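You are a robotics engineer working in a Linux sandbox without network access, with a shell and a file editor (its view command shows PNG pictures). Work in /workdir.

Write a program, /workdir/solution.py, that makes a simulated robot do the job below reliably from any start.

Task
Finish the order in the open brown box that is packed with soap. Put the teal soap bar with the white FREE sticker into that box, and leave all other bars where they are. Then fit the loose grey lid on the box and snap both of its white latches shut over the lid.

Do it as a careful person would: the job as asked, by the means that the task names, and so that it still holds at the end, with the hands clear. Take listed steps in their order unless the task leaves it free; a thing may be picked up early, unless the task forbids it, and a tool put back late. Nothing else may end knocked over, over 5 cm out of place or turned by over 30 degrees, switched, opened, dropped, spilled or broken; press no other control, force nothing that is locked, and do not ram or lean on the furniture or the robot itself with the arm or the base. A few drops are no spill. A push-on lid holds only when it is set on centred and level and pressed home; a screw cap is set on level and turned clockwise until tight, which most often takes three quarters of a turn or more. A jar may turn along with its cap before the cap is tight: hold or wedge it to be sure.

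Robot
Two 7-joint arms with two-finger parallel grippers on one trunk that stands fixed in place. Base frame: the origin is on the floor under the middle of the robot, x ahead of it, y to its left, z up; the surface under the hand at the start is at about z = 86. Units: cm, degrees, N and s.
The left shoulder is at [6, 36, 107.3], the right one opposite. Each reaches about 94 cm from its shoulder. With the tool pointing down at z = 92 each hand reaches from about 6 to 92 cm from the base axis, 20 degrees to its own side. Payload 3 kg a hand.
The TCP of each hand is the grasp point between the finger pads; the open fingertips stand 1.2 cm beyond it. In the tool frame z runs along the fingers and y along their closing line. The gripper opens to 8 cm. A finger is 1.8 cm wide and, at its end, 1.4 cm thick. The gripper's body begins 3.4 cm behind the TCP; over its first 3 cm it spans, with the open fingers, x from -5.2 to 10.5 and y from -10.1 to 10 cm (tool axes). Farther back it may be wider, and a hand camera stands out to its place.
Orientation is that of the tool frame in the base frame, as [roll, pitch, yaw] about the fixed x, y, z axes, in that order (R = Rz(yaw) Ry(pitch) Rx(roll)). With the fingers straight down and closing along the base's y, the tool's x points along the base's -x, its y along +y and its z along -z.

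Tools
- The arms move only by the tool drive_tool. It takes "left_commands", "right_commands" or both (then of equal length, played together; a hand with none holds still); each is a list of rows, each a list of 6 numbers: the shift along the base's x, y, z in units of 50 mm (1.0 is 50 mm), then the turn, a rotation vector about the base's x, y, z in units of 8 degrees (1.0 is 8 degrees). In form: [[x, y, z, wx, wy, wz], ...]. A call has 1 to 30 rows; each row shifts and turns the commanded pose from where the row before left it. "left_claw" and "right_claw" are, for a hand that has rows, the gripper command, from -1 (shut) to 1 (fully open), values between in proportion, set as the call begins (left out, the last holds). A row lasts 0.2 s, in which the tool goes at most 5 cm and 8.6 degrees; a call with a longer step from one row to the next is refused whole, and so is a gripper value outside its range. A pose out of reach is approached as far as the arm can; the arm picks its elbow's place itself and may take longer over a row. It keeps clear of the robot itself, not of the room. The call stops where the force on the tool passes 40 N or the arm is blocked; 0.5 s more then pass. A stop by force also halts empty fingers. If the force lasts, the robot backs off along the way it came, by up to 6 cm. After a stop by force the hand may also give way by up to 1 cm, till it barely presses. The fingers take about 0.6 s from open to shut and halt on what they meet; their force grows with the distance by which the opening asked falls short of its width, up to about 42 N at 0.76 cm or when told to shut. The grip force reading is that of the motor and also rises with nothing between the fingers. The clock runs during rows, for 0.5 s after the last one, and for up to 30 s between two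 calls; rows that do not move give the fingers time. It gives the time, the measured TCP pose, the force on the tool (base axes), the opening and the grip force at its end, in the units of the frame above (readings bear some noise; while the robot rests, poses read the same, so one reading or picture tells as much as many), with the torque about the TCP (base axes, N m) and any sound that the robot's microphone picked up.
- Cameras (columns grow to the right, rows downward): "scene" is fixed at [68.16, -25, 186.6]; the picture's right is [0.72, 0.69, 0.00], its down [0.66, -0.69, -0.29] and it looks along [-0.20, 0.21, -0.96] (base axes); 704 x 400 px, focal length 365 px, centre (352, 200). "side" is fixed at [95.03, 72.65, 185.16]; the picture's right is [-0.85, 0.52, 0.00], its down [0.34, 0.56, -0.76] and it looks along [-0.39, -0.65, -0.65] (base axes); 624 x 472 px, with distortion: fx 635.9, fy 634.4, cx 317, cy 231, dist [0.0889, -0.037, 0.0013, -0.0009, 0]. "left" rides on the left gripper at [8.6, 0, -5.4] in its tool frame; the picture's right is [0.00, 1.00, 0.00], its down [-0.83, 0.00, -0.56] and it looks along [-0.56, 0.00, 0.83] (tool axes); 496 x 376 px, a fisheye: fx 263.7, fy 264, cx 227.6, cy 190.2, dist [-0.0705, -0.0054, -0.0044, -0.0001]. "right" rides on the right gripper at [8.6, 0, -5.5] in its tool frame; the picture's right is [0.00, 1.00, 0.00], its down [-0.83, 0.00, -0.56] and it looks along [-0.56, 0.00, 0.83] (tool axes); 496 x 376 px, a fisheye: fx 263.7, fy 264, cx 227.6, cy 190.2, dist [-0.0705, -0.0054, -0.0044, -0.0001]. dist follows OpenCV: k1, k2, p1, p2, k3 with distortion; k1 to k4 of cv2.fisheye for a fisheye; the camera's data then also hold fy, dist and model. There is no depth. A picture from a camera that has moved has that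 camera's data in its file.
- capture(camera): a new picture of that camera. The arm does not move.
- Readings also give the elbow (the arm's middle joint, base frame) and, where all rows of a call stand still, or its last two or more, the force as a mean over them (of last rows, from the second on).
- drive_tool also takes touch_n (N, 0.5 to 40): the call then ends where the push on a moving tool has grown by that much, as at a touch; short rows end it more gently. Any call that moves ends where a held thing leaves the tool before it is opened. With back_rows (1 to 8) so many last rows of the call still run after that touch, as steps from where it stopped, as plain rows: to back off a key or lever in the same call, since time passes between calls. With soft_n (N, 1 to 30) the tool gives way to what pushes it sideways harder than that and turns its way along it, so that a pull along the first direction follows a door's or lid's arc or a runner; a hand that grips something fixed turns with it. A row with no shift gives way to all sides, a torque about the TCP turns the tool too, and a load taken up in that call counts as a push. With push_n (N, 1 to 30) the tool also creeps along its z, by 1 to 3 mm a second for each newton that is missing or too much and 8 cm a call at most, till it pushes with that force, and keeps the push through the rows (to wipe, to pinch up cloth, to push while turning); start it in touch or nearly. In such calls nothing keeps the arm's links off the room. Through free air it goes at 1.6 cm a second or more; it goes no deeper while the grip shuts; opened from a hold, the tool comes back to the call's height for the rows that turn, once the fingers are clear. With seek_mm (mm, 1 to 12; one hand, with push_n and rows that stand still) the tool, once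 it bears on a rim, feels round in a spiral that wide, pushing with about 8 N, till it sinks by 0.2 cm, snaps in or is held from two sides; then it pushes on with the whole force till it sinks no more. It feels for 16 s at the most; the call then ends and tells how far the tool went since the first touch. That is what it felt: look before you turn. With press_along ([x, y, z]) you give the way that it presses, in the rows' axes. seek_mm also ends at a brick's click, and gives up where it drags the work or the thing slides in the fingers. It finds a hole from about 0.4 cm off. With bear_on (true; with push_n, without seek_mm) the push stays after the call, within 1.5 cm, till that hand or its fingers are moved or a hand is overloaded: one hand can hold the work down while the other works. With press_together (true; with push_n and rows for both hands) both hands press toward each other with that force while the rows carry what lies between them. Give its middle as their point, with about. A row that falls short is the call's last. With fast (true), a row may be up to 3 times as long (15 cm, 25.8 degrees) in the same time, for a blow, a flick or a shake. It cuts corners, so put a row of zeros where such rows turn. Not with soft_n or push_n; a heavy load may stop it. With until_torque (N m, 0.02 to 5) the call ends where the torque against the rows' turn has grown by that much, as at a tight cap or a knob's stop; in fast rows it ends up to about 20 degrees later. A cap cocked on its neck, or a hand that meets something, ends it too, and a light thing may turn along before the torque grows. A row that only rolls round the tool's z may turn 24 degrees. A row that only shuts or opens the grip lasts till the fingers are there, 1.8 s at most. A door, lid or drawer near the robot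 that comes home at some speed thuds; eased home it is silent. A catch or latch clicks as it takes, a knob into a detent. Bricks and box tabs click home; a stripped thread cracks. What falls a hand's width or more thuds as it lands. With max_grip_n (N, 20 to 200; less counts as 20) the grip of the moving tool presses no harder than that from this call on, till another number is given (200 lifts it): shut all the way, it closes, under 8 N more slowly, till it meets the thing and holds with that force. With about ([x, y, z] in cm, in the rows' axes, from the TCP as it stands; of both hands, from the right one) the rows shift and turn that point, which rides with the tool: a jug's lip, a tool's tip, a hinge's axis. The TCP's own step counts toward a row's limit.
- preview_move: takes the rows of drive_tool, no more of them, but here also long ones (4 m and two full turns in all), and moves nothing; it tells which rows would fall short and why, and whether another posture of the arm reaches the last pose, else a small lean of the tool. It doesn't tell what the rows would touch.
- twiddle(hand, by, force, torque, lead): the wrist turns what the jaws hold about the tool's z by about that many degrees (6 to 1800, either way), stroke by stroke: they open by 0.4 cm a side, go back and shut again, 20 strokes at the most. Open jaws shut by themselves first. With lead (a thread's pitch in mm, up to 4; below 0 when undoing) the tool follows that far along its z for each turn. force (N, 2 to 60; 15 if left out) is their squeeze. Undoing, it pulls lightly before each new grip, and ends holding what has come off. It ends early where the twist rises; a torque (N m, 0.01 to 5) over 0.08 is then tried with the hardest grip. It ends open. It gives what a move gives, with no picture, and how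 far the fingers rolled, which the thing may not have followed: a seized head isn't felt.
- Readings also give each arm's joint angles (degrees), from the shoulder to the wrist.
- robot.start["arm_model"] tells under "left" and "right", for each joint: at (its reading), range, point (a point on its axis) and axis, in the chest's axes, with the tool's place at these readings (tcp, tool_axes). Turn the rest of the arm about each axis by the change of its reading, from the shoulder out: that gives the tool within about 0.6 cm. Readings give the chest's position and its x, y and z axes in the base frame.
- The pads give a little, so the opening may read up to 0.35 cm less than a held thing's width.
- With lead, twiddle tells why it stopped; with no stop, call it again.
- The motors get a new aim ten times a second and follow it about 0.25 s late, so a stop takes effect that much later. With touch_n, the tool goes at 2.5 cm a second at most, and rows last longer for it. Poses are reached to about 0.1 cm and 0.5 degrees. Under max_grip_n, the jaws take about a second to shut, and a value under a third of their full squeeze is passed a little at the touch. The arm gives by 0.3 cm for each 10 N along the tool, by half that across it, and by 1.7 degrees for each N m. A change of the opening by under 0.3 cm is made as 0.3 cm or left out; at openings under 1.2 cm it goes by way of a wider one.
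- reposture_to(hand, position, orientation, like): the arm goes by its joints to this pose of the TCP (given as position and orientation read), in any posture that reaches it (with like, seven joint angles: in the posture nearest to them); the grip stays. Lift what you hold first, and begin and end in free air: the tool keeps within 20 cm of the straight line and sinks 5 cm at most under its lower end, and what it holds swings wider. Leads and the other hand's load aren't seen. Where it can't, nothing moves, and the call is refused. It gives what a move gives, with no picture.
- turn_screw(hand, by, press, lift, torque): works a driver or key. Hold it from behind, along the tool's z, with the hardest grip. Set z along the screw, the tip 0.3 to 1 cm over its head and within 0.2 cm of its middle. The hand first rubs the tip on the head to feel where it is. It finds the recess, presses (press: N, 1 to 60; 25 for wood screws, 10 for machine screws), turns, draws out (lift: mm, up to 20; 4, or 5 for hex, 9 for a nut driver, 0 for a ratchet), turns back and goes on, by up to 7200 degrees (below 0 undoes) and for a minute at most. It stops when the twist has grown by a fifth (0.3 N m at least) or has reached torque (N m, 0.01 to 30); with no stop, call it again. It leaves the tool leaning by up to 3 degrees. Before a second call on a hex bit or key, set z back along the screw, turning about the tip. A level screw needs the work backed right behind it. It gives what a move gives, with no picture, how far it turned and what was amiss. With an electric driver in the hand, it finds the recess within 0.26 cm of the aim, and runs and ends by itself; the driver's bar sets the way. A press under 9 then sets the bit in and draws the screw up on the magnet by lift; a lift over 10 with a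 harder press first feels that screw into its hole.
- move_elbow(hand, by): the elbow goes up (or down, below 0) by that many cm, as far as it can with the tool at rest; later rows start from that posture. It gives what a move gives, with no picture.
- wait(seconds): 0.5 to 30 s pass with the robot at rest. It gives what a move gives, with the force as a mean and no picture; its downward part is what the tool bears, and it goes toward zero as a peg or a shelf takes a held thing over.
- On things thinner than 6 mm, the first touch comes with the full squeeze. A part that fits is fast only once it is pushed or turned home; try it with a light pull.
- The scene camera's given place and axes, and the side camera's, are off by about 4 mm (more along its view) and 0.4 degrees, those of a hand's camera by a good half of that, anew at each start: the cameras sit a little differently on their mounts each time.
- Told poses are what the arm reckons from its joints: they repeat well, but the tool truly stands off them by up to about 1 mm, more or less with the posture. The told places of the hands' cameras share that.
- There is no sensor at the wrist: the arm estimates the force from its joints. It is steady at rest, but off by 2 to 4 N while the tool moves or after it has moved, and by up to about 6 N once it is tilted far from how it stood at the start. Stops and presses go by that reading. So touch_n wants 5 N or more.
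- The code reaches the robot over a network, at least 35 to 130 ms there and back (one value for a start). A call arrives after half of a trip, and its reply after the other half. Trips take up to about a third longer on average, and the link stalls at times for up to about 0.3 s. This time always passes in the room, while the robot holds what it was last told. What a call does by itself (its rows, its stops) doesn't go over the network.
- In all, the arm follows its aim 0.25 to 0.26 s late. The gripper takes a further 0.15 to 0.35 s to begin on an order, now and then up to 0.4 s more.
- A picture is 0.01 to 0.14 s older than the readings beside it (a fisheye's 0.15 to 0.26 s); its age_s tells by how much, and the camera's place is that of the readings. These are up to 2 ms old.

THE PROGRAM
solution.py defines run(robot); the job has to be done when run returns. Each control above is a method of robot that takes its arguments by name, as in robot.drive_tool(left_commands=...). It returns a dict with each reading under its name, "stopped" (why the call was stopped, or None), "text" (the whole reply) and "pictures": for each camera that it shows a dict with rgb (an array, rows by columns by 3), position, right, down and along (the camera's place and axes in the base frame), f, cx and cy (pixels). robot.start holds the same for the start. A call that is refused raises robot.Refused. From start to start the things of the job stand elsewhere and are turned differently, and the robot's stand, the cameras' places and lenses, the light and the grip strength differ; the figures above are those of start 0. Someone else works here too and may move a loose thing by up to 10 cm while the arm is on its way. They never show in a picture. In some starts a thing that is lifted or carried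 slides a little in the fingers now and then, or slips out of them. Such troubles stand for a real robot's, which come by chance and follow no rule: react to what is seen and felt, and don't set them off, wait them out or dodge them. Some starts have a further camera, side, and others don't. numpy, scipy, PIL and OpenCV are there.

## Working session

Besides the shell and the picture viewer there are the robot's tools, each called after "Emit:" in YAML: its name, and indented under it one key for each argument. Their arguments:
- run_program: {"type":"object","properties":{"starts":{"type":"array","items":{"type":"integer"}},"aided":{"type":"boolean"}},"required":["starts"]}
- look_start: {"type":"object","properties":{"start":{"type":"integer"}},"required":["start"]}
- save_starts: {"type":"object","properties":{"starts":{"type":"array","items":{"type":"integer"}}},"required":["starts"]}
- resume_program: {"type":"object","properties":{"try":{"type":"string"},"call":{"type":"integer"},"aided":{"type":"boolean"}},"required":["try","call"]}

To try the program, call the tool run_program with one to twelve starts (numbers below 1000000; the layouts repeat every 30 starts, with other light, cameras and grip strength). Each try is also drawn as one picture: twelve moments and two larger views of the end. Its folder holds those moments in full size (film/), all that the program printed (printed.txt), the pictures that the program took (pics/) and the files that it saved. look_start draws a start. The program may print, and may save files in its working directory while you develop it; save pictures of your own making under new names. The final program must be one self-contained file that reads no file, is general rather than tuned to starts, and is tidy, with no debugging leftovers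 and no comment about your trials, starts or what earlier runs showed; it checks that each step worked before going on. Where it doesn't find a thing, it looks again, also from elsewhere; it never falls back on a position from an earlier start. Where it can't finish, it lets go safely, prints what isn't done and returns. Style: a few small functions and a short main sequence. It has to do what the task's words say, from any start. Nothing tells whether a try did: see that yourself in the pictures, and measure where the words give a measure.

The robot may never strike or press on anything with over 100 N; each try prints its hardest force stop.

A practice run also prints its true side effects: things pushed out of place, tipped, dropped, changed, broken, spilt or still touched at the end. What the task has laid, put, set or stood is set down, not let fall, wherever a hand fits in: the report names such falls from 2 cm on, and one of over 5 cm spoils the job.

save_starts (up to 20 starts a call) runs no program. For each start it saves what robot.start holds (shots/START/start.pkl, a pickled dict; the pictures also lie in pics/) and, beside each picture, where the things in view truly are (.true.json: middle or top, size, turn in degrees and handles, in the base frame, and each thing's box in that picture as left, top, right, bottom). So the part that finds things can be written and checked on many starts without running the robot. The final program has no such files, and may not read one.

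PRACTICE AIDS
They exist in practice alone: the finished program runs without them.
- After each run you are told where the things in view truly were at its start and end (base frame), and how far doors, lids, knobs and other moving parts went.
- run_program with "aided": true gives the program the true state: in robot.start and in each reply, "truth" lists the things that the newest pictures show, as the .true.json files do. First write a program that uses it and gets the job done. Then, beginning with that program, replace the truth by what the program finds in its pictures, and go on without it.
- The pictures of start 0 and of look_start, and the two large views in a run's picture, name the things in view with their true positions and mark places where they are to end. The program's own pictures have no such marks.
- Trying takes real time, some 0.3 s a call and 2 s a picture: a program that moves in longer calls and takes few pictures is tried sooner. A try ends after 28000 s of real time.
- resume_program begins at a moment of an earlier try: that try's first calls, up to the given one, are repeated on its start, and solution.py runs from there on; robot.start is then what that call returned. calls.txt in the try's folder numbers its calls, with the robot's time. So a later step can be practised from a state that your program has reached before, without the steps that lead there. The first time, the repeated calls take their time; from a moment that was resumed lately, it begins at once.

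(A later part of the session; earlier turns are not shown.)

```bash
cd /workdir && cut -c1-250 runs/009_start13/log.txt | sed -e 's/stopped: stopped in//; s/the force on the tool changed by as much as.*/TOUCH/' 
```

```text
 drive left n=3 {} t 2.0 [47.98, 23.98, 123.09] [179.9, -15.2, 179.9] F [-0.5, 3.4, 0.4] op 8.0 el [7.29, 35.18, 139.89] 
 drive right n=3 {} t 3.4 [48.01, -13.99, 123.0] [-179.9, -15.0, -179.9] F [-2.9, 0.4, 1.6] op 8.0 el [10.09, -33.49, 139.58] 
LOOK 01_left stickered [29.9, 28.0, 87.0] -89.0 0 | storage b [63.7, -3.3, 93.0] -88.0 0 | left box- [63.1, 11.6, 98.2] 170.0  | right box [64.2, -18.1, 98.2] 170.0  | box lid [39.0, 0.0, 86.7] -90.0 0
LOOK 02_right stickered [29.9, 28.0, 87.0] -89.0 0 | storage b [63.7, -3.3, 93.0] -88.0 0 | left box- [63.1, 11.6, 98.2] 170.0  | right box [64.2, -18.1, 98.2] 170.0  | box lid [39.0, 0.0, 86.7] -90.0 0
LOOK 03_scene stickered [29.9, 28.0, 87.0] -89.0 0 | storage b [63.7, -3.3, 93.0] -88.0 0 | left box- [63.1, 11.6, 98.2] 170.0  | right box [64.2, -18.1, 98.2] 170.0  | box lid [39.0, 0.0, 86.7] -90.0 0
  locate box [63.8, -3.49, 100.0, 2.28, -0.0, -0.0] (3.8s)
 drive left n=1 {} t 9.1 [47.95, 24.02, 122.9] [-179.7, -14.8, 179.8] F [0.0, 4.3, 0.9] op 8.0 el [7.1, 35.19, 139.91] 
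 drive right n=1 {} t 9.9 [47.95, -13.94, 122.91] [180.0, -15.0, -179.9] F [-3.4, 0.6, 0.9] op 8.0 el [10.09, -33.49, 139.58] 
LOOK 04_left stickered [29.9, 28.0, 87.0] -89.0 0 | storage b [63.7, -3.3, 93.0] -88.0 0 | left box- [63.1, 11.6, 98.2] 170.0  | right box [64.2, -18.1, 98.2] 170.0  | box lid [39.0, 0.0, 86.7] -90.0 0
LOOK 05_right stickered [29.9, 28.0, 87.0] -89.0 0 | storage b [63.7, -3.3, 93.0] -88.0 0 | left box- [63.1, 11.6, 98.2] 170.0  | right box [64.2, -18.1, 98.2] 170.0  | box lid [39.0, 0.0, 86.7] -90.0 0
LOOK 06_scene stickered [29.9, 28.0, 87.0] -89.0 0 | storage b [63.7, -3.3, 93.0] -88.0 0 | left box- [63.1, 11.6, 98.2] 170.0  | right box [64.2, -18.1, 98.2] 170.0  | box lid [39.0, 0.0, 86.7] -90.0 0
  locate bar [29.44, 27.73, 88.1, 0.31, -0.0, -0.0] (5.6s)
 drive left n=9 {} t 18.2 [54.98, 54.91, 131.04] [-180.0, -0.2, -179.7] F [0.5, 3.2, 0.9] op 8.0 el [12.0, 38.7, 139.3] 
 drive right n=1 {'right_claw': 1.0} t 19.1 [48.03, -13.93, 122.93] [180.0, -15.0, -179.9] F [-4.7, 0.8, 0.2] op 8.0 el [10.21, -33.5, 139.62] 
 drive right n=16 {} t 23.6 [29.47, 27.56, 110.96] [179.9, 0.0, -90.0] F [-1.8, -0.8, -0.2] op 8.0 el [17.4, -18.9, 132.7] 
 drive right n=3 {} t 25.6 [29.39, 27.84, 102.12] [179.9, 0.1, -89.5] F [-0.7, 0.3, 1.2] op 8.0 el [18.6, -18.01, 131.51] 
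LOOK 07_right 
  locate bar [30.02, 27.99, 88.1, 0.87, -0.0, -0.0] (0.3s)
 drive right n=3 {} t 27.4 [30.02, 27.96, 92.07] [-179.9, 0.1, -89.0] F [-2.2, 1.5, 1.6] op 8.0 el [20.5, -15.82, 128.49] 
LOOK 08_right 
  locate bar [30.02, 27.81, 88.1, 0.73, -0.0, -0.0] (0.3s)
 drive right n=1 {} t 28.6 [29.98, 27.78, 92.06] [-179.9, 0.1, -89.5] F [-2.1, 1.7, 1.4] op 8.0 el [20.49, -15.91, 128.59] 
 drive right n=11 {'touch_n': 8} t 31.4 [30.01, 27.79, 87.89] [179.7, -0.3, -89.5] F [-2.9, -0.2, 2.0] op 8.0 el [21.3, -14.81, 126.79] 
 drive right n=1 {'right_claw': -1.0} t 33.1 [30.0, 27.8, 87.92] [179.8, -0.3, -89.0] F [-3.0, -0.2, 1.1] op 6.06 el [21.3, -14.81, 126.89] 
 drive right n=4 {} t 34.6 [30.03, 27.79, 95.98] [179.8, -0.3, -89.1] F [-2.9, -0.1, -2.1] op 6.06 el [19.8, -16.78, 129.81] 
 drive right n=13 {} t 38.0 [60.16, 24.46, 104.89] [-172.2, 8.0, -87.3] F [-2.1, 1.2, -3.7] op 6.06 el [27.72, -16.0, 121.19] 
 drive right n=14 {} t 41.5 [61.57, -8.65, 105.06] [-179.9, -0.2, -87.7] F [-2.2, -0.3, -0.8] op 6.06 el [20.9, -31.6, 136.01] 
 drive left n=15 {} t 45.1 [60.13, 13.36, 121.0] [-179.9, 15.0, 92.3] F [-0.3, 4.1, 0.1] op 8.0 el [14.21, 33.29, 138.8] 
LOOK 09_left stickered [61.5, -8.4, 104.2] -88.0 0 | storage b [63.7, -3.3, 93.0] -88.0 0 | left box- [63.1, 11.6, 98.2] 170.0  | right box [64.2, -18.1, 98.2] 170.0 
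  locate box [63.2, -2.84, 100.01, 2.0, -0.0, 0.0] (0.8s)
 drive right n=1 {} t 47.0 [60.89, -7.88, 102.97] [-179.9, 0.3, -88.1] F [-3.8, 0.0, -0.6] op 6.06 el [21.1, -31.4, 135.9] 
 drive right n=23 {'touch_n': 6} t 51.0 [60.97, -7.89, 97.16] [180.0, 0.3, -88.0] F [-2.7, 0.1, 1.1] op 6.03 el [23.2, -31.21, 134.59] ["stopped in row 17 (right hand): TOUCH
 drive right n=1 {'right_claw': 0.8075000000000001} t 52.2 [60.91, -7.96, 97.17] [180.0, 0.3, -88.0] F [-2.4, -0.1, 0.5] op 7.23 el [23.09, -31.2, 134.71] 
 drive right n=3 {} t 53.4 [60.85, -7.89, 105.17] [180.0, 0.2, -88.0] F [-1.6, -0.7, 0.4] op 7.23 el [20.49, -31.49, 136.19] 
 drive right n=2 {} t 54.4 [60.9, -7.98, 112.01] [179.9, 0.1, -88.0] F [-3.3, -1.3, -0.3] op 7.23 el [19.3, -31.51, 136.79] 
LOOK 10_right stickered [60.9, -7.7, 95.7] -88.0 0 | storage b [63.7, -3.3, 93.0] -88.0 0 | left box- [63.1, 11.6, 98.2] 170.0  | right box [64.2, -18.1, 98.2] 170.0 
  locate bar [60.89, -7.75, 96.81, 3.34, -0.0, 0.0] (0.5s)
 drive left n=17 {} t 59.0 [47.87, 24.06, 122.99] [-179.9, -14.9, -179.8] F [0.8, 2.7, 2.9] op 8.0 el [7.11, 35.29, 139.91] 
 drive right n=16 {} t 62.8 [48.12, -14.02, 123.06] [-179.7, -15.3, 180.0] F [-3.5, 2.4, 0.2] op 7.23 el [10.12, -32.92, 139.57] 
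LOOK 11_left stickered [60.9, -7.7, 95.7] -88.0 0 | storage b [63.7, -3.3, 93.0] -88.0 0 | left box- [63.1, 11.6, 98.2] 170.0  | right box [64.2, -18.1, 98.2] 170.0  | box lid [39.0, 0.0, 86.7] -90.0 0
LOOK 12_right stickered [60.9, -7.7, 95.7] -88.0 0 | storage b [63.7, -3.3, 93.0] -88.0 0 | left box- [63.1, 11.6, 98.2] 170.0  | right box [64.2, -18.1, 98.2] 170.0  | box lid [39.0, 0.0, 86.7] -90.0 0
LOOK 13_scene stickered [60.9, -7.7, 95.7] -88.0 0 | storage b [63.7, -3.3, 93.0] -88.0 0 | left box- [63.1, 11.6, 98.2] 170.0  | right box [64.2, -18.1, 98.2] 170.0  | box lid [39.0, 0.0, 86.7] -90.0 0
  locate lid [38.54, -0.21, 87.41, -0.29, 0.0, -0.0] (4.4s)
 drive left n=17 {} t 71.7 [59.59, 14.07, 121.04] [179.7, 14.8, 92.1] F [-1.7, 1.9, 3.1] op 8.0 el [13.5, 33.59, 139.0] 
LOOK 14_left stickered [60.9, -7.7, 95.7] -88.0 0 | storage b [63.7, -3.3, 93.0] -88.0 0 | left box- [63.1, 11.6, 98.2] 170.0  | right box [64.2, -18.1, 98.2] 170.0 
  locate box [63.13, -2.76, 100.01, 1.8, -0.0, 0.0] (0.8s)
LOOK 15_left stickered [60.9, -7.7, 95.7] -88.0 0 | storage b [63.7, -3.3, 93.0] -88.0 0 | left box- [63.1, 11.6, 98.2] 170.0  | right box [64.2, -18.1, 98.2] 170.0 
  fit box 1.00 [63.11, -2.74, 100.08, 2.03, 0.22, 0.48] (0.1s)
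 drive right n=1 {'right_claw': 0.19999999999999996} t 74.0 [48.12, -14.02, 123.05] [-179.7, -15.3, 180.0] F [-3.4, 2.5, 1.3] op 4.84 el [10.12, -32.92, 139.57] 
 drive right n=16 {} t 77.9 [35.43, -4.23, 111.32] [179.8, -0.3, -90.2] F [-3.5, -0.9, 0.6] op 4.84 el [-0.11, -35.4, 139.39] 
LOOK 16_right stickered [60.9, -7.7, 95.7] -88.0 0 | storage b [63.7, -3.3, 93.0] -88.0 0 | left box- [63.1, 11.6, 98.2] 170.0  | right box [64.2, -18.1, 98.2] 170.0  | box lid [39.0, 0.0, 86.7] -90.0 0
  locate lid [39.09, 0.0, 87.41, -0.17, -0.0, -0.0] (1.0s)
 drive right n=6 {} t 81.0 [29.08, -0.02, 91.49] [-180.0, 0.4, -90.1] F [-1.4, -0.7, 0.9] op 4.84 el [7.6, -30.4, 139.4] 
LOOK 17_right stickered [60.9, -7.7, 95.7] -88.0 0 | storage b [63.7, -3.3, 93.0] -88.0 0 | left box- [63.1, 11.6, 98.2] 170.0  | right box [64.2, -18.1, 98.2] 170.0  | box lid [39.0, 0.0, 86.7] -90.0 0
LOOK 18_left stickered [60.9, -7.7, 95.7] -88.0 0 | storage b [63.7, -3.3, 93.0] -88.0 0 | left box- [63.1, 11.6, 98.2] 170.0  | right box [64.2, -18.1, 98.2] 170.0  | box lid [39.0, 0.0, 86.7] -90.0 0
LOOK 19_scene stickered [60.9, -7.7, 95.7] -88.0 0 | storage b [63.7, -3.3, 93.0] -88.0 0 | left box- [63.1, 11.6, 98.2] 170.0  | right box [64.2, -18.1, 98.2] 170.0  | box lid [39.0, 0.0, 86.7] -90.0 0
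 drive right n=9 {'touch_n': 8} t 83.8 [29.07, 0.1, 87.88] [180.0, -0.3, -90.1] F [-2.5, 0.3, 0.7] op 4.84 el [11.19, -28.71, 138.71] 
 drive right n=1 {'right_claw': -1.0} t 85.5 [29.07, 0.1, 87.87] [179.9, -0.2, -90.4] F [-3.0, 0.2, 2.0] op 2.17 el [11.19, -28.71, 138.71] 
 drive right n=9 {} t 88.1 [29.11, 0.04, 104.96] [179.9, 0.0, -90.4] F [-3.3, 0.5, 0.7] op 2.17 el [-0.4, -34.71, 139.3] 
 drive right n=13 {} t 91.3 [53.16, -3.07, 104.97] [-179.8, 0.7, -88.0] F [-3.2, 1.0, -1.0] op 2.17 el [15.79, -30.4, 137.89] 
 drive right n=1 {} t 92.2 [53.13, -3.06, 103.37] [179.6, 0.3, -88.0] F [-2.5, -0.8, -0.6] op 2.17 el [16.51, -30.19, 137.71] 
LOOK 20_left stickered [60.9, -7.7, 95.7] -88.0 0 | storage b [63.7, -3.3, 93.0] -88.0 0 | left box- [63.1, 11.6, 98.2] 170.0  | right box [64.2, -18.1, 98.2] 170.0  | box lid [63.0, -2.7, 102.1] -88.0 1
  fit lid 0.76 [62.58, -2.28, 102.68, 1.87, 0.65, 0.65] (0.1s)
 drive right n=1 {} t 93.2 [53.66, -3.53, 103.47] [179.8, -0.1, -87.9] F [-2.5, 0.2, -0.4] op 2.17 el [16.58, -30.18, 137.62] 
LOOK 21_left stickered [60.9, -7.7, 95.7] -88.0 0 | storage b [63.7, -3.3, 93.0] -88.0 0 | left box- [63.1, 11.6, 98.2] 170.0  | right box [64.2, -18.1, 98.2] 170.0  | box lid [63.6, -3.2, 102.3] -88.0 0
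  fit lid 0.74 [63.07, -2.76, 102.83, 1.95, 0.3, 0.43] (0.1s)
 drive right n=1 {} t 94.3 [53.66, -3.51, 103.55] [-180.0, 0.3, -87.4] F [-2.4, 0.6, -0.8] op 2.17 el [16.5, -30.3, 137.71] 
 drive right n=9 {'touch_n': 8} t 96.8 [53.68, -3.61, 100.78] [-180.0, -0.2, -87.8] F [-3.8, -0.7, 2.8] op 2.17 el [17.49, -29.91, 137.3] ['heard: snap', "stopped in row 9 (right hand): TOUCH
 drive right n=1 {'right_claw': 0.04249999999999998} t 98.0 [53.61, -3.54, 100.78] [-180.0, -0.2, -87.8] F [-3.3, -0.3, 0.9] op 4.17 el [17.49, -29.91, 137.3] 
 drive right n=3 {} t 99.2 [53.69, -3.55, 108.78] [-180.0, -0.2, -87.8] F [-2.3, 0.5, -0.2] op 4.17 el [15.1, -30.61, 138.2] 
 drive right n=6 {} t 101.0 [60.74, -20.0, 120.97] [179.7, 15.5, -88.0] F [-2.3, -0.5, -0.1] op 4.17 el [13.8, -34.41, 139.01] 
LOOK 22_left stickered [60.9, -7.7, 95.7] -88.0 0 | storage b [63.7, -3.3, 93.0] -88.0 0 | left box- [63.1, 11.6, 98.2] 170.0  | right box [64.2, -18.1, 98.2] 170.0  | box lid [63.7, -3.3, 99.6] -88.0 0
  fit lid 0.98 [63.09, -2.82, 100.19, 2.16, -0.02, 0.28] (0.1s)
 drive left n=1 {'left_claw': -1.0} t 103.1 [59.61, 14.05, 120.94] [179.8, 14.8, 92.0] F [0.6, 3.0, 1.8] op 0.0 el [13.5, 33.59, 139.0] 
 drive left n=5 {} t 104.7 [62.38, 18.47, 104.12] [-180.0, 45.1, 92.0] F [0.3, 1.3, -0.3] op 0.0 el [18.4, 34.29, 137.5] 
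 drive left n=19 {'touch_n': 15} t 109.1 [62.39, 17.49, 96.52] [-179.9, 44.9, 92.2] F [0.9, 3.5, 0.2] op 0.0 el [21.79, 33.4, 135.8] 
 drive left n=8 {'touch_n': 15} t 111.3 [62.44, 14.44, 96.58] [-179.9, 44.9, 92.2] F [-1.3, 3.9, -1.1] op 0.0 el [21.99, 32.59, 135.51] 
 drive left n=12 {'touch_n': 15} t 114.3 [62.46, 14.42, 101.08] [-179.9, 44.9, 92.2] F [0.9, 3.4, -2.2] op 0.0 el [20.0, 33.1, 136.7] 
 drive left n=5 {'touch_n': 15} t 116.0 [62.55, 13.03, 102.41] [179.7, 45.3, 91.4] F [0.1, 3.8, -2.3] op 0.0 el [19.68, 32.88, 136.79] 
 drive left n=7 {'touch_n': 15} t 117.9 [62.65, 10.6, 102.51] [180.0, 44.9, 92.2] F [-0.2, 7.0, 1.1] op 0.0 el [19.99, 32.3, 136.61] 
 drive left n=3 {'touch_n': 15} t 119.4 [62.64, 10.35, 102.1] [-180.0, 45.0, 92.1] F [-0.5, 2.3, -0.1] op 0.0 el [20.09, 32.21, 136.5] ['heard: click', "stopped in row 3 (left hand): TOUCH
 drive left n=2 {} t 120.4 [62.5, 13.68, 106.97] [-179.9, 44.9, 92.3] F [-0.8, 1.5, 0.6] op 0.0 el [17.7, 33.61, 137.7] 
 drive left n=5 {} t 122.2 [59.45, 14.11, 121.16] [179.7, 14.9, 91.9] F [0.9, 3.5, 2.3] op 0.0 el [13.39, 33.62, 139.0] 
LOOK 23_left stickered [60.9, -7.8, 95.7] -88.0 0 | storage b [63.7, -3.3, 93.0] -88.0 0 | left box- [63.2, 10.5, 100.1] -0.0  | right box [64.2, -18.1, 98.2] 170.0  | box lid [63.7, -3.3, 99.6] -88.0 0
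  latch_over_lid True (0.0s)
 drive right n=1 {'right_claw': -1.0} t 123.6 [60.73, -19.97, 120.96] [179.8, 15.4, -88.1] F [-4.0, -0.6, 0.9] op 0.0 el [13.8, -34.41, 139.01] 
 drive right n=5 {} t 125.3 [63.95, -23.95, 104.1] [-179.9, 44.9, -87.9] F [-1.2, -0.1, -0.6] op 0.0 el [20.2, -36.31, 136.71] 
 drive right n=19 {'touch_n': 15} t 129.7 [63.66, -23.05, 96.7] [-180.0, 44.8, -87.9] F [-1.6, 0.4, 0.4] op 0.0 el [23.11, -36.11, 135.11] 
 drive right n=8 {'touch_n': 15} t 131.9 [63.83, -20.05, 96.58] [180.0, 45.3, -88.2] F [0.7, -5.9, -2.4] op 0.0 el [23.41, -35.4, 134.89] 
 drive right n=12 {'touch_n': 15} t 134.9 [63.68, -19.68, 101.18] [-179.9, 45.2, -88.0] F [-0.6, -0.1, 0.0] op 0.0 el [21.32, -35.39, 136.12] 
 drive right n=5 {'touch_n': 15} t 136.6 [63.68, -18.47, 102.42] [179.5, 44.9, -87.9] F [0.1, -0.8, -1.4] op 0.0 el [20.99, -35.12, 136.31] 
 drive right n=7 {'touch_n': 15} t 138.6 [63.53, -15.97, 102.41] [-179.9, 44.8, -87.8] F [-0.5, -0.4, -1.7] op 0.0 el [20.9, -34.5, 136.31] ['heard: click']
 drive right n=3 {'touch_n': 15} t 140.1 [63.52, -15.99, 102.13] [-179.4, 45.1, -87.8] F [-0.3, 0.1, 0.3] op 0.0 el [20.9, -34.5, 136.31] ["stopped in row 3 (right hand): TOUCH
 drive right n=2 {} t 141.1 [63.71, -18.96, 106.99] [179.6, 45.0, -88.0] F [-1.0, 0.3, 0.0] op 0.0 el [19.21, -35.3, 137.09] 
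 drive right n=5 {} t 142.8 [60.69, -19.88, 121.02] [-179.9, 14.9, -88.2] F [-1.0, -0.3, -0.3] op 0.0 el [13.71, -34.42, 139.01] 
LOOK 24_right stickered [60.8, -7.4, 95.7] -88.0 0 | storage b [63.7, -2.9, 93.0] -88.0 0 | left box- [63.2, 10.9, 100.1] -0.0  | right box [64.2, -16.7, 100.1] -0.0  | box lid [63.7, -2.9, 99.6] -88.0 0
  latch_over_lid True (0.0s)
PRINT Done.
```

View /workdir/runs/009_start13/film.png

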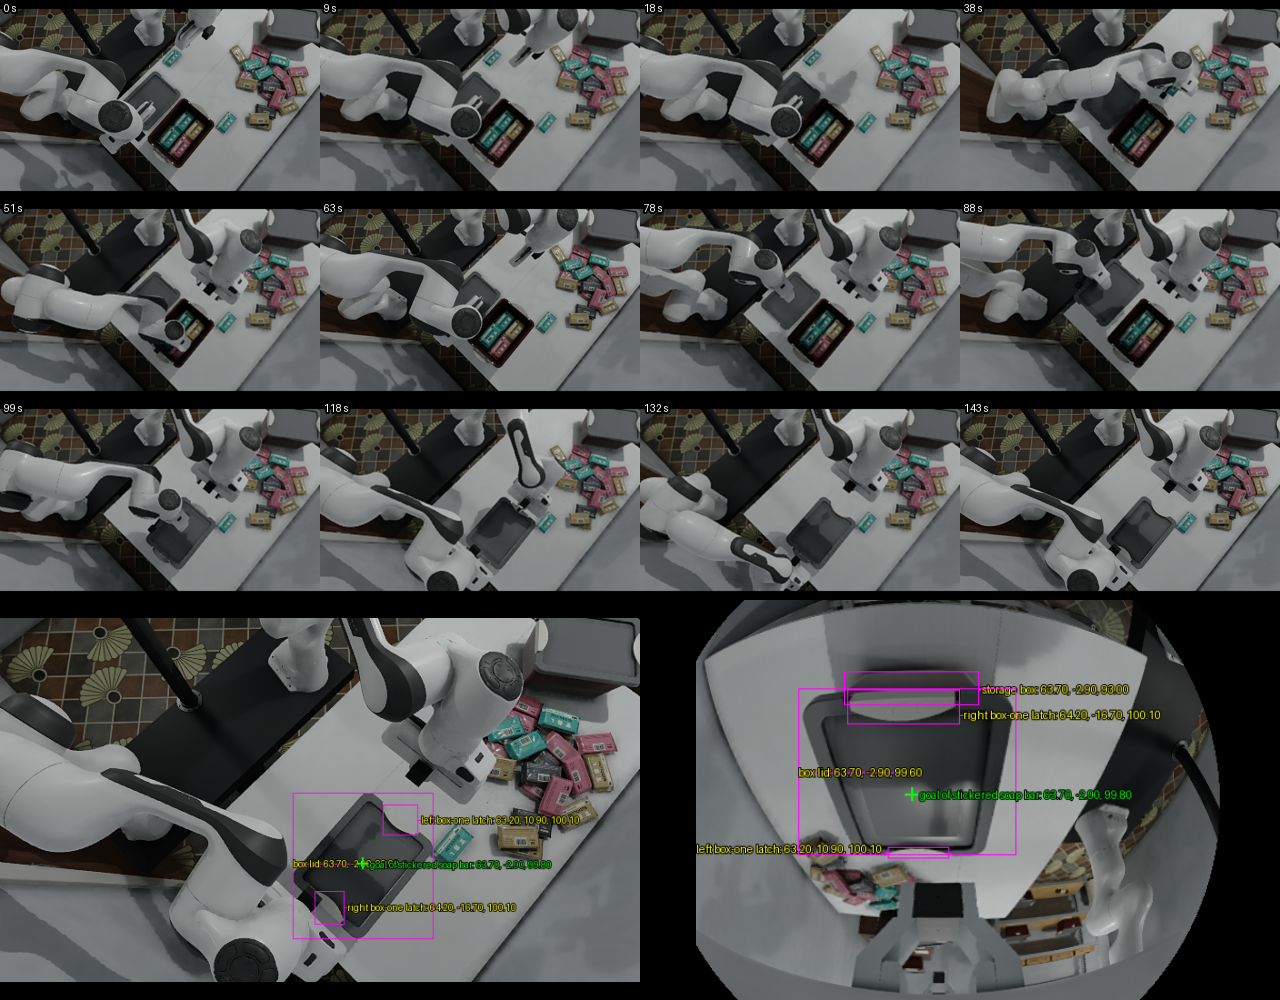

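Emit:
run_program:
  starts: [32,33,35,39,42,45,47,51,52,56]
  aided: true

```text
start 32: the program ran to its end; ended at 201 s after 122 calls; force stops 0; side effects: none; picture: runs/010_start32/film.png
truly, at the start (base frame, cm): stickered soap bar middle [58.3, 36.7, 87.0], turned -146.0 degrees; storage box middle [68.7, -8.2, 93.0], turned -88.0 degrees; left box-one latch middle [68.1, 6.6, 98.2], turned to 170.0 degrees (shut 0.0, open 170.0); right box-one latch middle [69.2, -23.1, 98.2], turned to 170.0 degrees (shut 0.0, open 170.0); soap bar middle [66.6, -13.9, 93.6], turned -87.0 degrees; soap bar middle [66.0, -14.1, 91.5], turned -88.0 degrees; soap bar middle [73.9, -13.7, 93.7], turned -86.0 degrees; soap bar middle [65.6, -14.2, 89.4], turned -88.0 degrees; soap bar middle [73.5, -13.9, 91.6], turned -87.0 degrees; soap bar middle [65.2, -14.2, 87.3], turned -88.0 degrees; soap bar middle [66.2, -2.3, 93.6], turned -88.0 degrees; soap bar middle [73.1, -14.0, 89.5], turned -87.0 degrees; soap bar middle [65.5, -2.5, 91.5], turned -88.0 degrees
truly, at the end (base frame, cm): stickered soap bar middle [66.3, -4.5, 95.7], turned -89.0 degrees; storage box middle [68.7, -8.4, 93.0], turned -88.0 degrees; left box-one latch middle [68.2, 5.4, 100.1], turned to -0.0 degrees (shut 0.0, open 170.0); right box-one latch middle [69.2, -22.2, 100.1], turned to -0.0 degrees (shut 0.0, open 170.0); box lid middle [68.7, -8.4, 99.6], turned -88.0 degrees; soap bar middle [66.2, -2.5, 93.6], turned -88.0 degrees; soap bar middle [66.6, -14.1, 93.6], turned -87.0 degrees; soap bar middle [73.4, -2.2, 93.6], turned -89.0 degrees; soap bar middle [73.8, -13.9, 93.6], turned -87.0 degrees; soap bar middle [73.4, -14.0, 91.5], turned -87.0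 degrees; soap bar middle [65.6, -14.3, 89.4], turned -88.0 degrees; soap bar middle [65.2, -14.3, 87.3], turned -88.0 degrees; soap bar middle [83.8, 14.7, 87.0], turned -89.0 degrees
truly, parts that move: left box-one latch turns from 0 (shut) to 170 (open) degrees: 170 at the start, -0 to 170 on the way, -0 at the end; right box-one latch turns from 0 (shut) to 170 (open) degrees: 170 at the start, -0 to 170 on the way, -0 at the end
pack_bar: the left hand did not get there (stopped in row 8 (left hand): the held thing left the tool; the commanded pose is now the measured one)
Done.

start 33: the program ran to its end; ended at 210 s after 126 calls; force stops 0; side effects: none; picture: runs/010_start33/film.png
truly, at the start (base frame, cm): stickered soap bar middle [71.7, 22.5, 87.0], turned 19.0 degrees; storage box middle [63.7, -13.2, 93.0], turned -88.0 degrees; left box-one latch middle [63.1, 1.6, 98.2], turned to 170.0 degrees (shut 0.0, open 170.0); right box-one latch middle [64.2, -28.1, 98.2], turned to 170.0 degrees (shut 0.0, open 170.0); soap bar middle [61.2, -7.3, 93.6], turned -88.0 degrees; soap bar middle [60.5, -7.5, 91.5], turned -88.0 degrees; soap bar middle [61.6, -18.9, 93.6], turned -87.0 degrees; soap bar middle [68.4, -7.0, 93.7], turned -89.0 degrees
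truly, at the end (base frame, cm): stickered soap bar middle [64.0, 21.0, 87.0], turned 20.0 degrees; storage box middle [63.7, -13.2, 93.0], turned -88.0 degrees; left box-one latch middle [63.1, 1.6, 98.2], turned to 170.0 degrees (shut 0.0, open 170.0); right box-one latch middle [64.2, -28.1, 98.2], turned to 170.0 degrees (shut 0.0, open 170.0); soap bar middle [73.1, 35.4, 88.4], turned -150.0 degrees; soap bar middle [78.8, 9.7, 87.0], turned -89.0 degrees; soap bar middle [61.6, -18.9, 93.6], turned -87.0 degrees; soap bar middle [61.2, -7.3, 93.6], turned -88.0 degrees; soap bar middle [71.7, 39.9, 87.0], turned -164.0 degrees; soap bar middle [68.4, -7.0, 93.7], turned -89.0 degrees; soap bar middle [61.0, -19.1, 91.5], turned -88.0 degrees; soap bar middle [60.5, -7.5, 91.5], turned -88.0 degrees; soap bar middle [68.0, 46.6, 89.1], turned -122.0 degrees; soap bar middle [68.0, -7.2, 91.6], turned -89.0 degrees; soap bar middle [60.6, -19.2, 89.4], turned -88.0 degrees; soap bar middle [90.2, 23.2, 89.1], turned -137.0 degrees
truly, parts that move: left box-one latch turns from 0 (shut) to 170 (open) degrees: 170 at the start, 170 to 170 on the way, 170 at the end; right box-one latch turns from 0 (shut) to 170 (open) degrees: 170 at the start, 170 to 170 on the way, 170 at the end
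pack_bar: the left hand did not get there (out of reach)
pack_bar: the left hand did not get there (out of reach)
pack_bar: the left hand did not get there (out of reach)
pack_bar: the left hand did not get there (out of reach)
Not done: put the bar in the box, fit the lid, shut the left latch, shut the right latch

start 35: the program ran to its end; ended at 185 s after 120 calls; force stops 0; side effects: none; picture: runs/010_start35/film.png
truly, at the start (base frame, cm): stickered soap bar middle [44.5, 21.9, 87.0], turned -29.0 degrees; storage box middle [68.7, -13.2, 93.0], turned -88.0 degrees; left box-one latch middle [68.1, 1.6, 98.2], turned to 170.0 degrees (shut 0.0, open 170.0); right box-one latch middle [69.2, -28.1, 98.2], turned to 170.0 degrees (shut 0.0, open 170.0); soap bar middle [66.6, -18.9, 93.6], turned -87.0 degrees; soap bar middle [66.0, -19.1, 91.5], turned -88.0 degrees; soap bar middle [73.9, -18.7, 93.7], turned -86.0 degrees; soap bar middle [65.6, -19.2, 89.4], turned -88.0 degrees; soap bar middle [73.5, -18.9, 91.6], turned -87.0 degrees
truly, at the end (base frame, cm): 
truly, parts that move: left box-one latch turns from 0 (shut) to 170 (open) degrees: 170 at the start, 170 to 170 on the way, 170 at the end; right box-one latch turns from 0 (shut) to 170 (open) degrees: 170 at the start, 170 to 170 on the way, 170 at the end
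pack_bar: the left hand did not get there (out of reach)
pack_bar: the left hand did not get there (out of reach)
pack_bar: the left hand did not get there (out of reach)
pack_bar: the left hand did not get there (out of reach)
Not done: put the bar in the box, fit the lid, shut the left latch, shut the right latch

start 39: the program ran to its end; ended at 179 s after 119 calls; force stops 0; side effects: none; picture: runs/010_start39/film.png
truly, at the start (base frame, cm): stickered soap bar middle [39.8, 30.3, 87.0], turned 154.0 degrees; storage box middle [68.7, -13.3, 93.0], turned -88.0 degrees; left box-one latch middle [68.1, 1.6, 98.2], turned to 170.0 degrees (shut 0.0, open 170.0); right box-one latch middle [69.2, -28.1, 98.2], turned to 170.0 degrees (shut 0.0, open 170.0); soap bar middle [66.6, -18.9, 93.6], turned -87.0 degrees; soap bar middle [78.1, 35.4, 88.4], turned -150.0 degrees; soap bar middle [66.0, -19.1, 91.5], turned -88.0 degrees; soap bar middle [66.2, -7.4, 93.6], turned -88.0 degrees; soap bar middle [65.6, -19.2, 89.4], turned -88.0 degrees; soap bar middle [83.8, 9.7, 87.0], turned -89.0 degrees; soap bar middle [76.7, 39.9, 87.0], turned -164.0 degrees; soap bar middle [73.4, -7.0, 93.7], turned -89.0 degrees; soap bar middle [73.8, -18.7, 93.7], turned -86.0 degrees; soap bar middle [73.0, 46.5, 89.1], turned -122.0 degrees; soap bar middle [65.5, -7.5, 91.5], turned -88.0 degrees; soap bar middle [65.2, -19.2, 87.3], turned -88.0 degrees
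truly, at the end (base frame, cm): stickered soap bar middle [57.4, 19.3, 87.0], turned 111.0 degrees; storage box middle [68.7, -13.3, 93.0], turned -88.0 degrees; left box-one latch middle [68.1, 1.6, 98.2], turned to 170.0 degrees (shut 0.0, open 170.0); right box-one latch middle [69.2, -28.1, 98.2], turned to 170.0 degrees (shut 0.0, open 170.0); soap bar middle [66.2, -7.4, 93.6], turned -88.0 degrees; soap bar middle [65.5, -7.5, 91.5], turned -88.0 degrees; soap bar middle [73.4, -7.0, 93.7], turned -89.0 degrees; soap bar middle [65.1, -7.6, 89.4], turned -88.0 degrees; soap bar middle [78.1, 35.4, 88.4], turned -150.0 degrees; soap bar middle [73.0, -7.2, 91.6], turned -89.0 degrees; soap bar middle [83.8, 9.7, 87.0], turned -89.0 degrees; soap bar middle [66.6, -18.9, 93.6], turned -87.0 degrees; soap bar middle [64.8, -7.6, 87.3], turned -88.0 degrees; soap bar middle [66.0, -19.1, 91.5], turned -88.0 degrees; soap bar middle [76.7, 39.9, 87.0], turned -164.0 degrees; box lid middle [44.0, -10.0, 86.7], turned -90.0 degrees
truly, parts that move: left box-one latch turns from 0 (shut) to 170 (open) degrees: 170 at the start, 170 to 170 on the way, 170 at the end; right box-one latch turns from 0 (shut) to 170 (open) degrees: 170 at the start, 170 to 170 on the way, 170 at the end
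pack_bar: the left hand did not get there (out of reach)
pack_bar: the left hand did not get there (out of reach)
pack_bar: the left hand did not get there (out of reach)
pack_bar: the left hand did not get there (stopped in row 11 (left hand): the held thing left the tool; the commanded pose is now the measured one)
Not done: put the bar in the box, fit the lid, shut the left latch, shut the right latch

start 42: the program ran to its end; ended at 160 s after 101 calls; force stops 0; side effects: none; picture: runs/010_start42/film.png
truly, at the start (base frame, cm): stickered soap bar middle [31.8, 16.5, 87.0], turned -25.0 degrees; storage box middle [63.7, -8.2, 93.0], turned -88.0 degrees; left box-one latch middle [63.1, 6.6, 98.2], turned to 170.0 degrees (shut 0.0, open 170.0); right box-one latch middle [64.2, -23.1, 98.2], turned to 170.0 degrees (shut 0.0, open 170.0); soap bar middle [61.6, -13.9, 93.6], turned -87.0 degrees; soap bar middle [61.0, -14.1, 91.5], turned -88.0 degrees; soap bar middle [68.9, -13.7, 93.7], turned -86.0 degrees; soap bar middle [61.2, -2.3, 93.6], turned -88.0 degrees; soap bar middle [60.6, -14.2, 89.4], turned -88.0 degrees
truly, at the end (base frame, cm): stickered soap bar middle [62.0, -3.2, 95.7], turned -81.0 degrees; storage box middle [63.7, -8.1, 93.0], turned -88.0 degrees; left box-one latch middle [63.2, 5.7, 100.1], turned to -0.0 degrees (shut 0.0, open 170.0); right box-one latch middle [64.2, -21.9, 100.1], turned to -0.0 degrees (shut 0.0, open 170.0); box lid middle [63.7, -8.1, 99.6], turned -88.0 degrees; soap bar middle [61.3, -2.1, 93.6], turned -88.0 degrees; soap bar middle [61.6, -13.7, 93.6], turned -87.0 degrees; soap bar middle [68.3, -1.8, 93.6], turned -89.0 degrees; soap bar middle [68.8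, -13.6, 93.6], turned -87.0 degrees; soap bar middle [61.0, -13.9, 91.5], turned -88.0 degrees; soap bar middle [60.5, -2.3, 91.5], turned -88.0 degrees; soap bar middle [60.6, -14.0, 89.4], turned -88.0 degrees; soap bar middle [60.1, -2.4, 89.4], turned -88.0 degrees; soap bar middle [78.8, 14.7, 87.0], turned -89.0 degrees
truly, parts that move: left box-one latch turns from 0 (shut) to 170 (open) degrees: 170 at the start, -0 to 170 on the way, -0 at the end; right box-one latch turns from 0 (shut) to 170 (open) degrees: 170 at the start, -0 to 170 on the way, -0 at the end
pack_bar: a finger landed on something
Done.

start 45: the program ran to its end; ended at 143 s after 82 calls; force stops 0; side effects: none; picture: runs/010_start45/film.png
truly, at the start (base frame, cm): stickered soap bar middle [36.7, 26.4, 87.0], turned -93.0 degrees; storage box middle [68.7, -8.2, 93.0], turned -88.0 degrees; left box-one latch middle [68.1, 6.6, 98.2], turned to 170.0 degrees (shut 0.0, open 170.0); right box-one latch middle [69.2, -23.1, 98.2], turned to 170.0 degrees (shut 0.0, open 170.0); soap bar middle [66.6, -13.9, 93.6], turned -87.0 degrees; soap bar middle [66.0, -14.1, 91.5], turned -88.0 degrees; soap bar middle [65.6, -14.2, 89.4], turned -88.0 degrees; soap bar middle [73.9, -13.7, 93.7], turned -86.0 degrees; soap bar middle [66.2, -2.3, 93.6], turned -88.0 degrees; soap bar middle [65.2, -14.2, 87.3], turned -88.0 degrees; soap bar middle [73.5, -13.9, 91.6], turned -87.0 degrees; soap bar middle [65.5, -2.5, 91.5], turned -88.0 degrees; box lid middle [44.0, -5.0, 86.7], turned -90.0 degrees; soap bar middle [73.1, -14.0, 89.5], turned -87.0 degrees; soap bar middle [65.1, -2.6, 89.4], turned -88.0 degrees; soap bar middle [73.4, -2.0,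 93.7], turned -89.0 degrees
truly, at the end (base frame, cm): stickered soap bar middle [66.3, -4.2, 95.7], turned -88.0 degrees; storage box middle [68.7, -8.3, 93.0], turned -88.0 degrees; left box-one latch middle [68.1, 5.5, 100.1], turned to -0.0 degrees (shut 0.0, open 170.0); right box-one latch middle [69.2, -22.1, 100.1], turned to -0.0 degrees (shut 0.0, open 170.0); box lid middle [68.7, -8.3, 99.6], turned -87.0 degrees; soap bar middle [66.2, -2.4, 93.6], turned -88.0 degrees; soap bar middle [66.6, -14.0, 93.6], turned -87.0 degrees; soap bar middle [73.4, -2.1, 93.6], turned -89.0 degrees; soap bar middle [73.8, -13.8, 93.6], turned -87.0 degrees; soap bar middle [73.4, -14.0, 91.5], turned -87.0 degrees; soap bar middle [65.2, -14.2, 87.3], turned -88.0 degrees; soap bar middle [83.8, 14.7, 87.0], turned -89.0 degrees
truly, parts that move: left box-one latch turns from 0 (shut) to 170 (open) degrees: 170 at the start, -0 to 170 on the way, -0 at the end; right box-one latch turns from 0 (shut) to 170 (open) degrees: 170 at the start, -0 to 170 on the way, -0 at the end
Done.

start 47: the program ran to its end; ended at 354 s after 244 calls; force stops 0; side effects: none; picture: runs/010_start47/film.png
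truly, at the start (base frame, cm): stickered soap bar middle [77.7, 27.1, 87.0], turned -40.0 degrees; storage box middle [73.7, -8.3, 93.0], turned -88.0 degrees; left box-one latch middle [73.1, 6.6, 98.2], turned to 170.0 degrees (shut 0.0, open 170.0); right box-one latch middle [74.2, -23.1, 98.2], turned to 170.0 degrees (shut 0.0, open 170.0); soap bar middle [71.6, -14.0, 93.6], turned -87.0 degrees; soap bar middle [71.0, -14.1, 91.5], turned -88.0 degrees
truly, at the end (base frame, cm): stickered soap bar middle [71.4, -4.9, 95.7], turned -88.0 degrees; storage box middle [73.7, -7.7, 93.0], turned -88.0 degrees; left box-one latch middle [73.2, 6.1, 100.1], turned to -0.0 degrees (shut 0.0, open 170.0); right box-one latch middle [74.2, -21.5, 100.1], turned to -0.0 degrees (shut 0.0, open 170.0); box lid middle [73.7, -7.7, 99.6], turned -88.0 degrees; soap bar middle [71.3, -1.8, 93.6], turned -88.0 degrees; soap bar middle [71.6, -13.4, 93.6], turned -87.0 degrees; soap bar middle [78.4, -1.5, 93.6], turned -89.0 degrees; soap bar middle [78.9, -13.2, 93.6], turned -87.0 degrees; soap bar middle [70.6, -2.0, 91.5], turned -88.0 degrees; soap bar middle [78.5, -13.3, 91.5], turned -87.0 degrees; soap bar middle [88.8, 14.7, 87.0], turned -89.0 degrees
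truly, parts that move: left box-one latch turns from 0 (shut) to 170 (open) degrees: 170 at the start, -0 to 170 on the way, -0 at the end; right box-one latch turns from 0 (shut) to 170 (open) degrees: 170 at the start, -0 to 170 on the way, -0 at the end
pack_bar: the left hand did not get there (stopped in row 7 (left hand): the held thing left the tool; the commanded pose is now the measured one)
fit_lid: the lid did not snap onto the box
fit_lid: the lid did not snap onto the box
Done.

start 51: the program ran to its end; ended at 224 s after 120 calls; force stops 0; side effects: none; picture: runs/010_start51/film.png
truly, at the start (base frame, cm): stickered soap bar middle [48.7, 37.0, 87.0], turned -126.0 degrees; storage box middle [68.7, -13.3, 93.0], turned -88.0 degrees; left box-one latch middle [68.1, 1.6, 98.2], turned to 170.0 degrees (shut 0.0, open 170.0); right box-one latch middle [69.2, -28.1, 98.2], turned to 170.0 degrees (shut 0.0, open 170.0); soap bar middle [66.2, -7.4, 93.6], turned -88.0 degrees; soap bar middle [66.6, -18.9, 93.6], turned -87.0 degrees
truly, at the end (base frame, cm): 
truly, parts that move: left box-one latch turns from 0 (shut) to 170 (open) degrees: 170 at the start, 170 to 170 on the way, 170 at the end; right box-one latch turns from 0 (shut) to 170 (open) degrees: 170 at the start, 170 to 170 on the way, 170 at the end
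pack_bar: the left hand did not get there (out of reach)
pack_bar: the left hand did not get there (out of reach)
pack_bar: the left hand did not get there (out of reach)
pack_bar: the left hand did not get there (out of reach)
Not done: put the bar in the box, fit the lid, shut the left latch, shut the right latch

start 52: the program ran to its end; ended at 141 s after 83 calls; force stops 0; side effects: none; picture: runs/010_start52/film.png
truly, at the start (base frame, cm): stickered soap bar middle [42.3, 17.0, 87.0], turned 5.0 degrees; storage box middle [63.7, -8.2, 93.0], turned -88.0 degrees; left box-one latch middle [63.1, 6.6, 98.2], turned to 170.0 degrees (shut 0.0, open 170.0); right box-one latch middle [64.2, -23.1, 98.2], turned to 170.0 degrees (shut 0.0, open 170.0); soap bar middle [61.6, -13.9, 93.6], turned -87.0 degrees; soap bar middle [61.0, -14.1, 91.5], turned -88.0 degrees; soap bar middle [61.2, -2.3, 93.6], turned -88.0 degrees; soap bar middle [60.6, -14.2, 89.4], turned -88.0 degrees; soap bar middle [60.5, -2.5, 91.5], turned -88.0 degrees; soap bar middle [68.9, -13.7, 93.7], turned -86.0 degrees; soap bar middle [68.4, -2.0, 93.7], turned -89.0 degrees; soap bar middle [60.2, -14.2, 87.3], turned -88.0 degrees; soap bar middle [68.5, -13.9, 91.6], turned -87.0 degrees; soap bar middle [60.1, -2.6, 89.4], turned -88.0 degrees; soap bar middle [68.0, -2.2, 91.6], turned -89.0 degrees; soap bar middle [68.1, -14.0, 89.5], turned -87.0 degrees
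truly, at the end (base frame, cm): stickered soap bar middle [61.3, -3.3, 95.7], turned -88.0 degrees; storage box middle [63.7, -8.3, 93.0], turned -88.0 degrees; left box-one latch middle [63.1, 5.5, 100.1], turned to -0.0 degrees (shut 0.0, open 170.0); right box-one latch middle [64.2, -22.1, 100.1], turned to -0.0 degrees (shut 0.0, open 170.0); box lid middle [63.7, -8.3, 99.6], turned -88.0 degrees; soap bar middle [61.2, -2.4, 93.6], turned -88.0 degrees; soap bar middle [61.6, -13.9, 93.6], turned -87.0 degrees; soap bar middle [68.3, -2.0, 93.6], turned -89.0 degrees; soap bar middle [68.8, -13.8, 93.6], turned -87.0 degrees; soap bar middle [61.0, -14.1, 91.5], turned -88.0 degrees; soap bar middle [60.5, -2.5, 91.5], turned -88.0 degrees; soap bar middle [67.9, -2.2, 91.5], turned -88.0 degrees; soap bar middle [68.4, -13.9, 91.5], turned -87.0 degrees; soap bar middle [68.0, -14.0, 89.4], turned -87.0 degrees; soap bar middle [67.5, -2.2, 89.4], turned -89.0 degrees; soap bar middle [67.5, -13.9, 87.3], turned -87.0 degrees
truly, parts that move: left box-one latch turns from 0 (shut) to 170 (open) degrees: 170 at the start, -0 to 170 on the way, -0 at the end; right box-one latch turns from 0 (shut) to 170 (open) degrees: 170 at the start, -0 to 170 on the way, -0 at the end
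Done.

start 56: the program ran to its end; ended at 140 s after 82 calls; force stops 1, the hardest at 40 N; side effects: none; picture: runs/010_start56/film.png
truly, at the start (base frame, cm): stickered soap bar middle [51.0, 43.8, 87.0], turned -115.0 degrees; storage box middle [73.7, -8.3, 93.0], turned -88.0 degrees; left box-one latch middle [73.1, 6.6, 98.2], turned to 170.0 degrees (shut 0.0, open 170.0); right box-one latch middle [74.2, -23.1, 98.2], turned to 170.0 degrees (shut 0.0, open 170.0); soap bar middle [71.2, -2.4, 93.6], turned -88.0 degrees; soap bar middle [71.6, -14.0, 93.6], turned -87.0 degrees; soap bar middle [71.0, -14.1, 91.5], turned -88.0 degrees; soap bar middle [70.5, -2.5, 91.5], turned -88.0 degrees; soap bar middle [78.4, -2.0, 93.7], turned -89.0 degrees; soap bar middle [70.6, -14.2, 89.4], turned -88.0 degrees; soap bar middle [70.1, -2.6, 89.4], turned -88.0 degrees; soap bar middle [78.0, -2.2, 91.6], turned -89.0 degrees; soap bar middle [78.9, -13.7, 93.7], turned -86.0 degrees; soap bar middle [70.2, -14.2, 87.3], turned -88.0 degrees; soap bar middle [69.8, -2.6, 87.3], turned -88.0 degrees; box lid middle [49.0, -5.0, 86.7], turned -90.0 degrees
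truly, at the end (base frame, cm): stickered soap bar middle [71.2, -3.8, 95.7], turned -87.0 degrees; storage box middle [73.7, -8.3, 93.0], turned -88.0 degrees; left box-one latch middle [73.2, 5.5, 100.1], turned to -0.0 degrees (shut 0.0, open 170.0); right box-one latch middle [74.2, -22.1, 100.1], turned to -0.0 degrees (shut 0.0, open 170.0); box lid middle [73.7, -8.3, 99.6], turned -88.0 degrees; soap bar middle [71.6, -13.9, 93.6], turned -87.0 degrees; soap bar middle [71.2, -2.4, 93.6], turned -88.0 degrees; soap bar middle [78.8, -13.7, 93.6], turned -87.0 degrees; soap bar middle [78.4, -2.0, 93.6], turned -89.0 degrees; soap bar middle [78.4, -13.9, 91.5], turned -88.0 degrees; soap bar middle [70.6, -14.2, 89.4], turned -88.0 degrees; soap bar middle [70.2, -14.2, 87.3], turned -88.0 degrees; soap bar middle [88.8, 14.7, 87.0], turned -89.0 degrees
truly, parts that move: left box-one latch turns from 0 (shut) to 170 (open) degrees: 170 at the start, -0 to 170 on the way, -0 at the end; right box-one latch turns from 0 (shut) to 170 (open) degrees: 170 at the start, -0 to 170 on the way, -0 at the end
Done.
```

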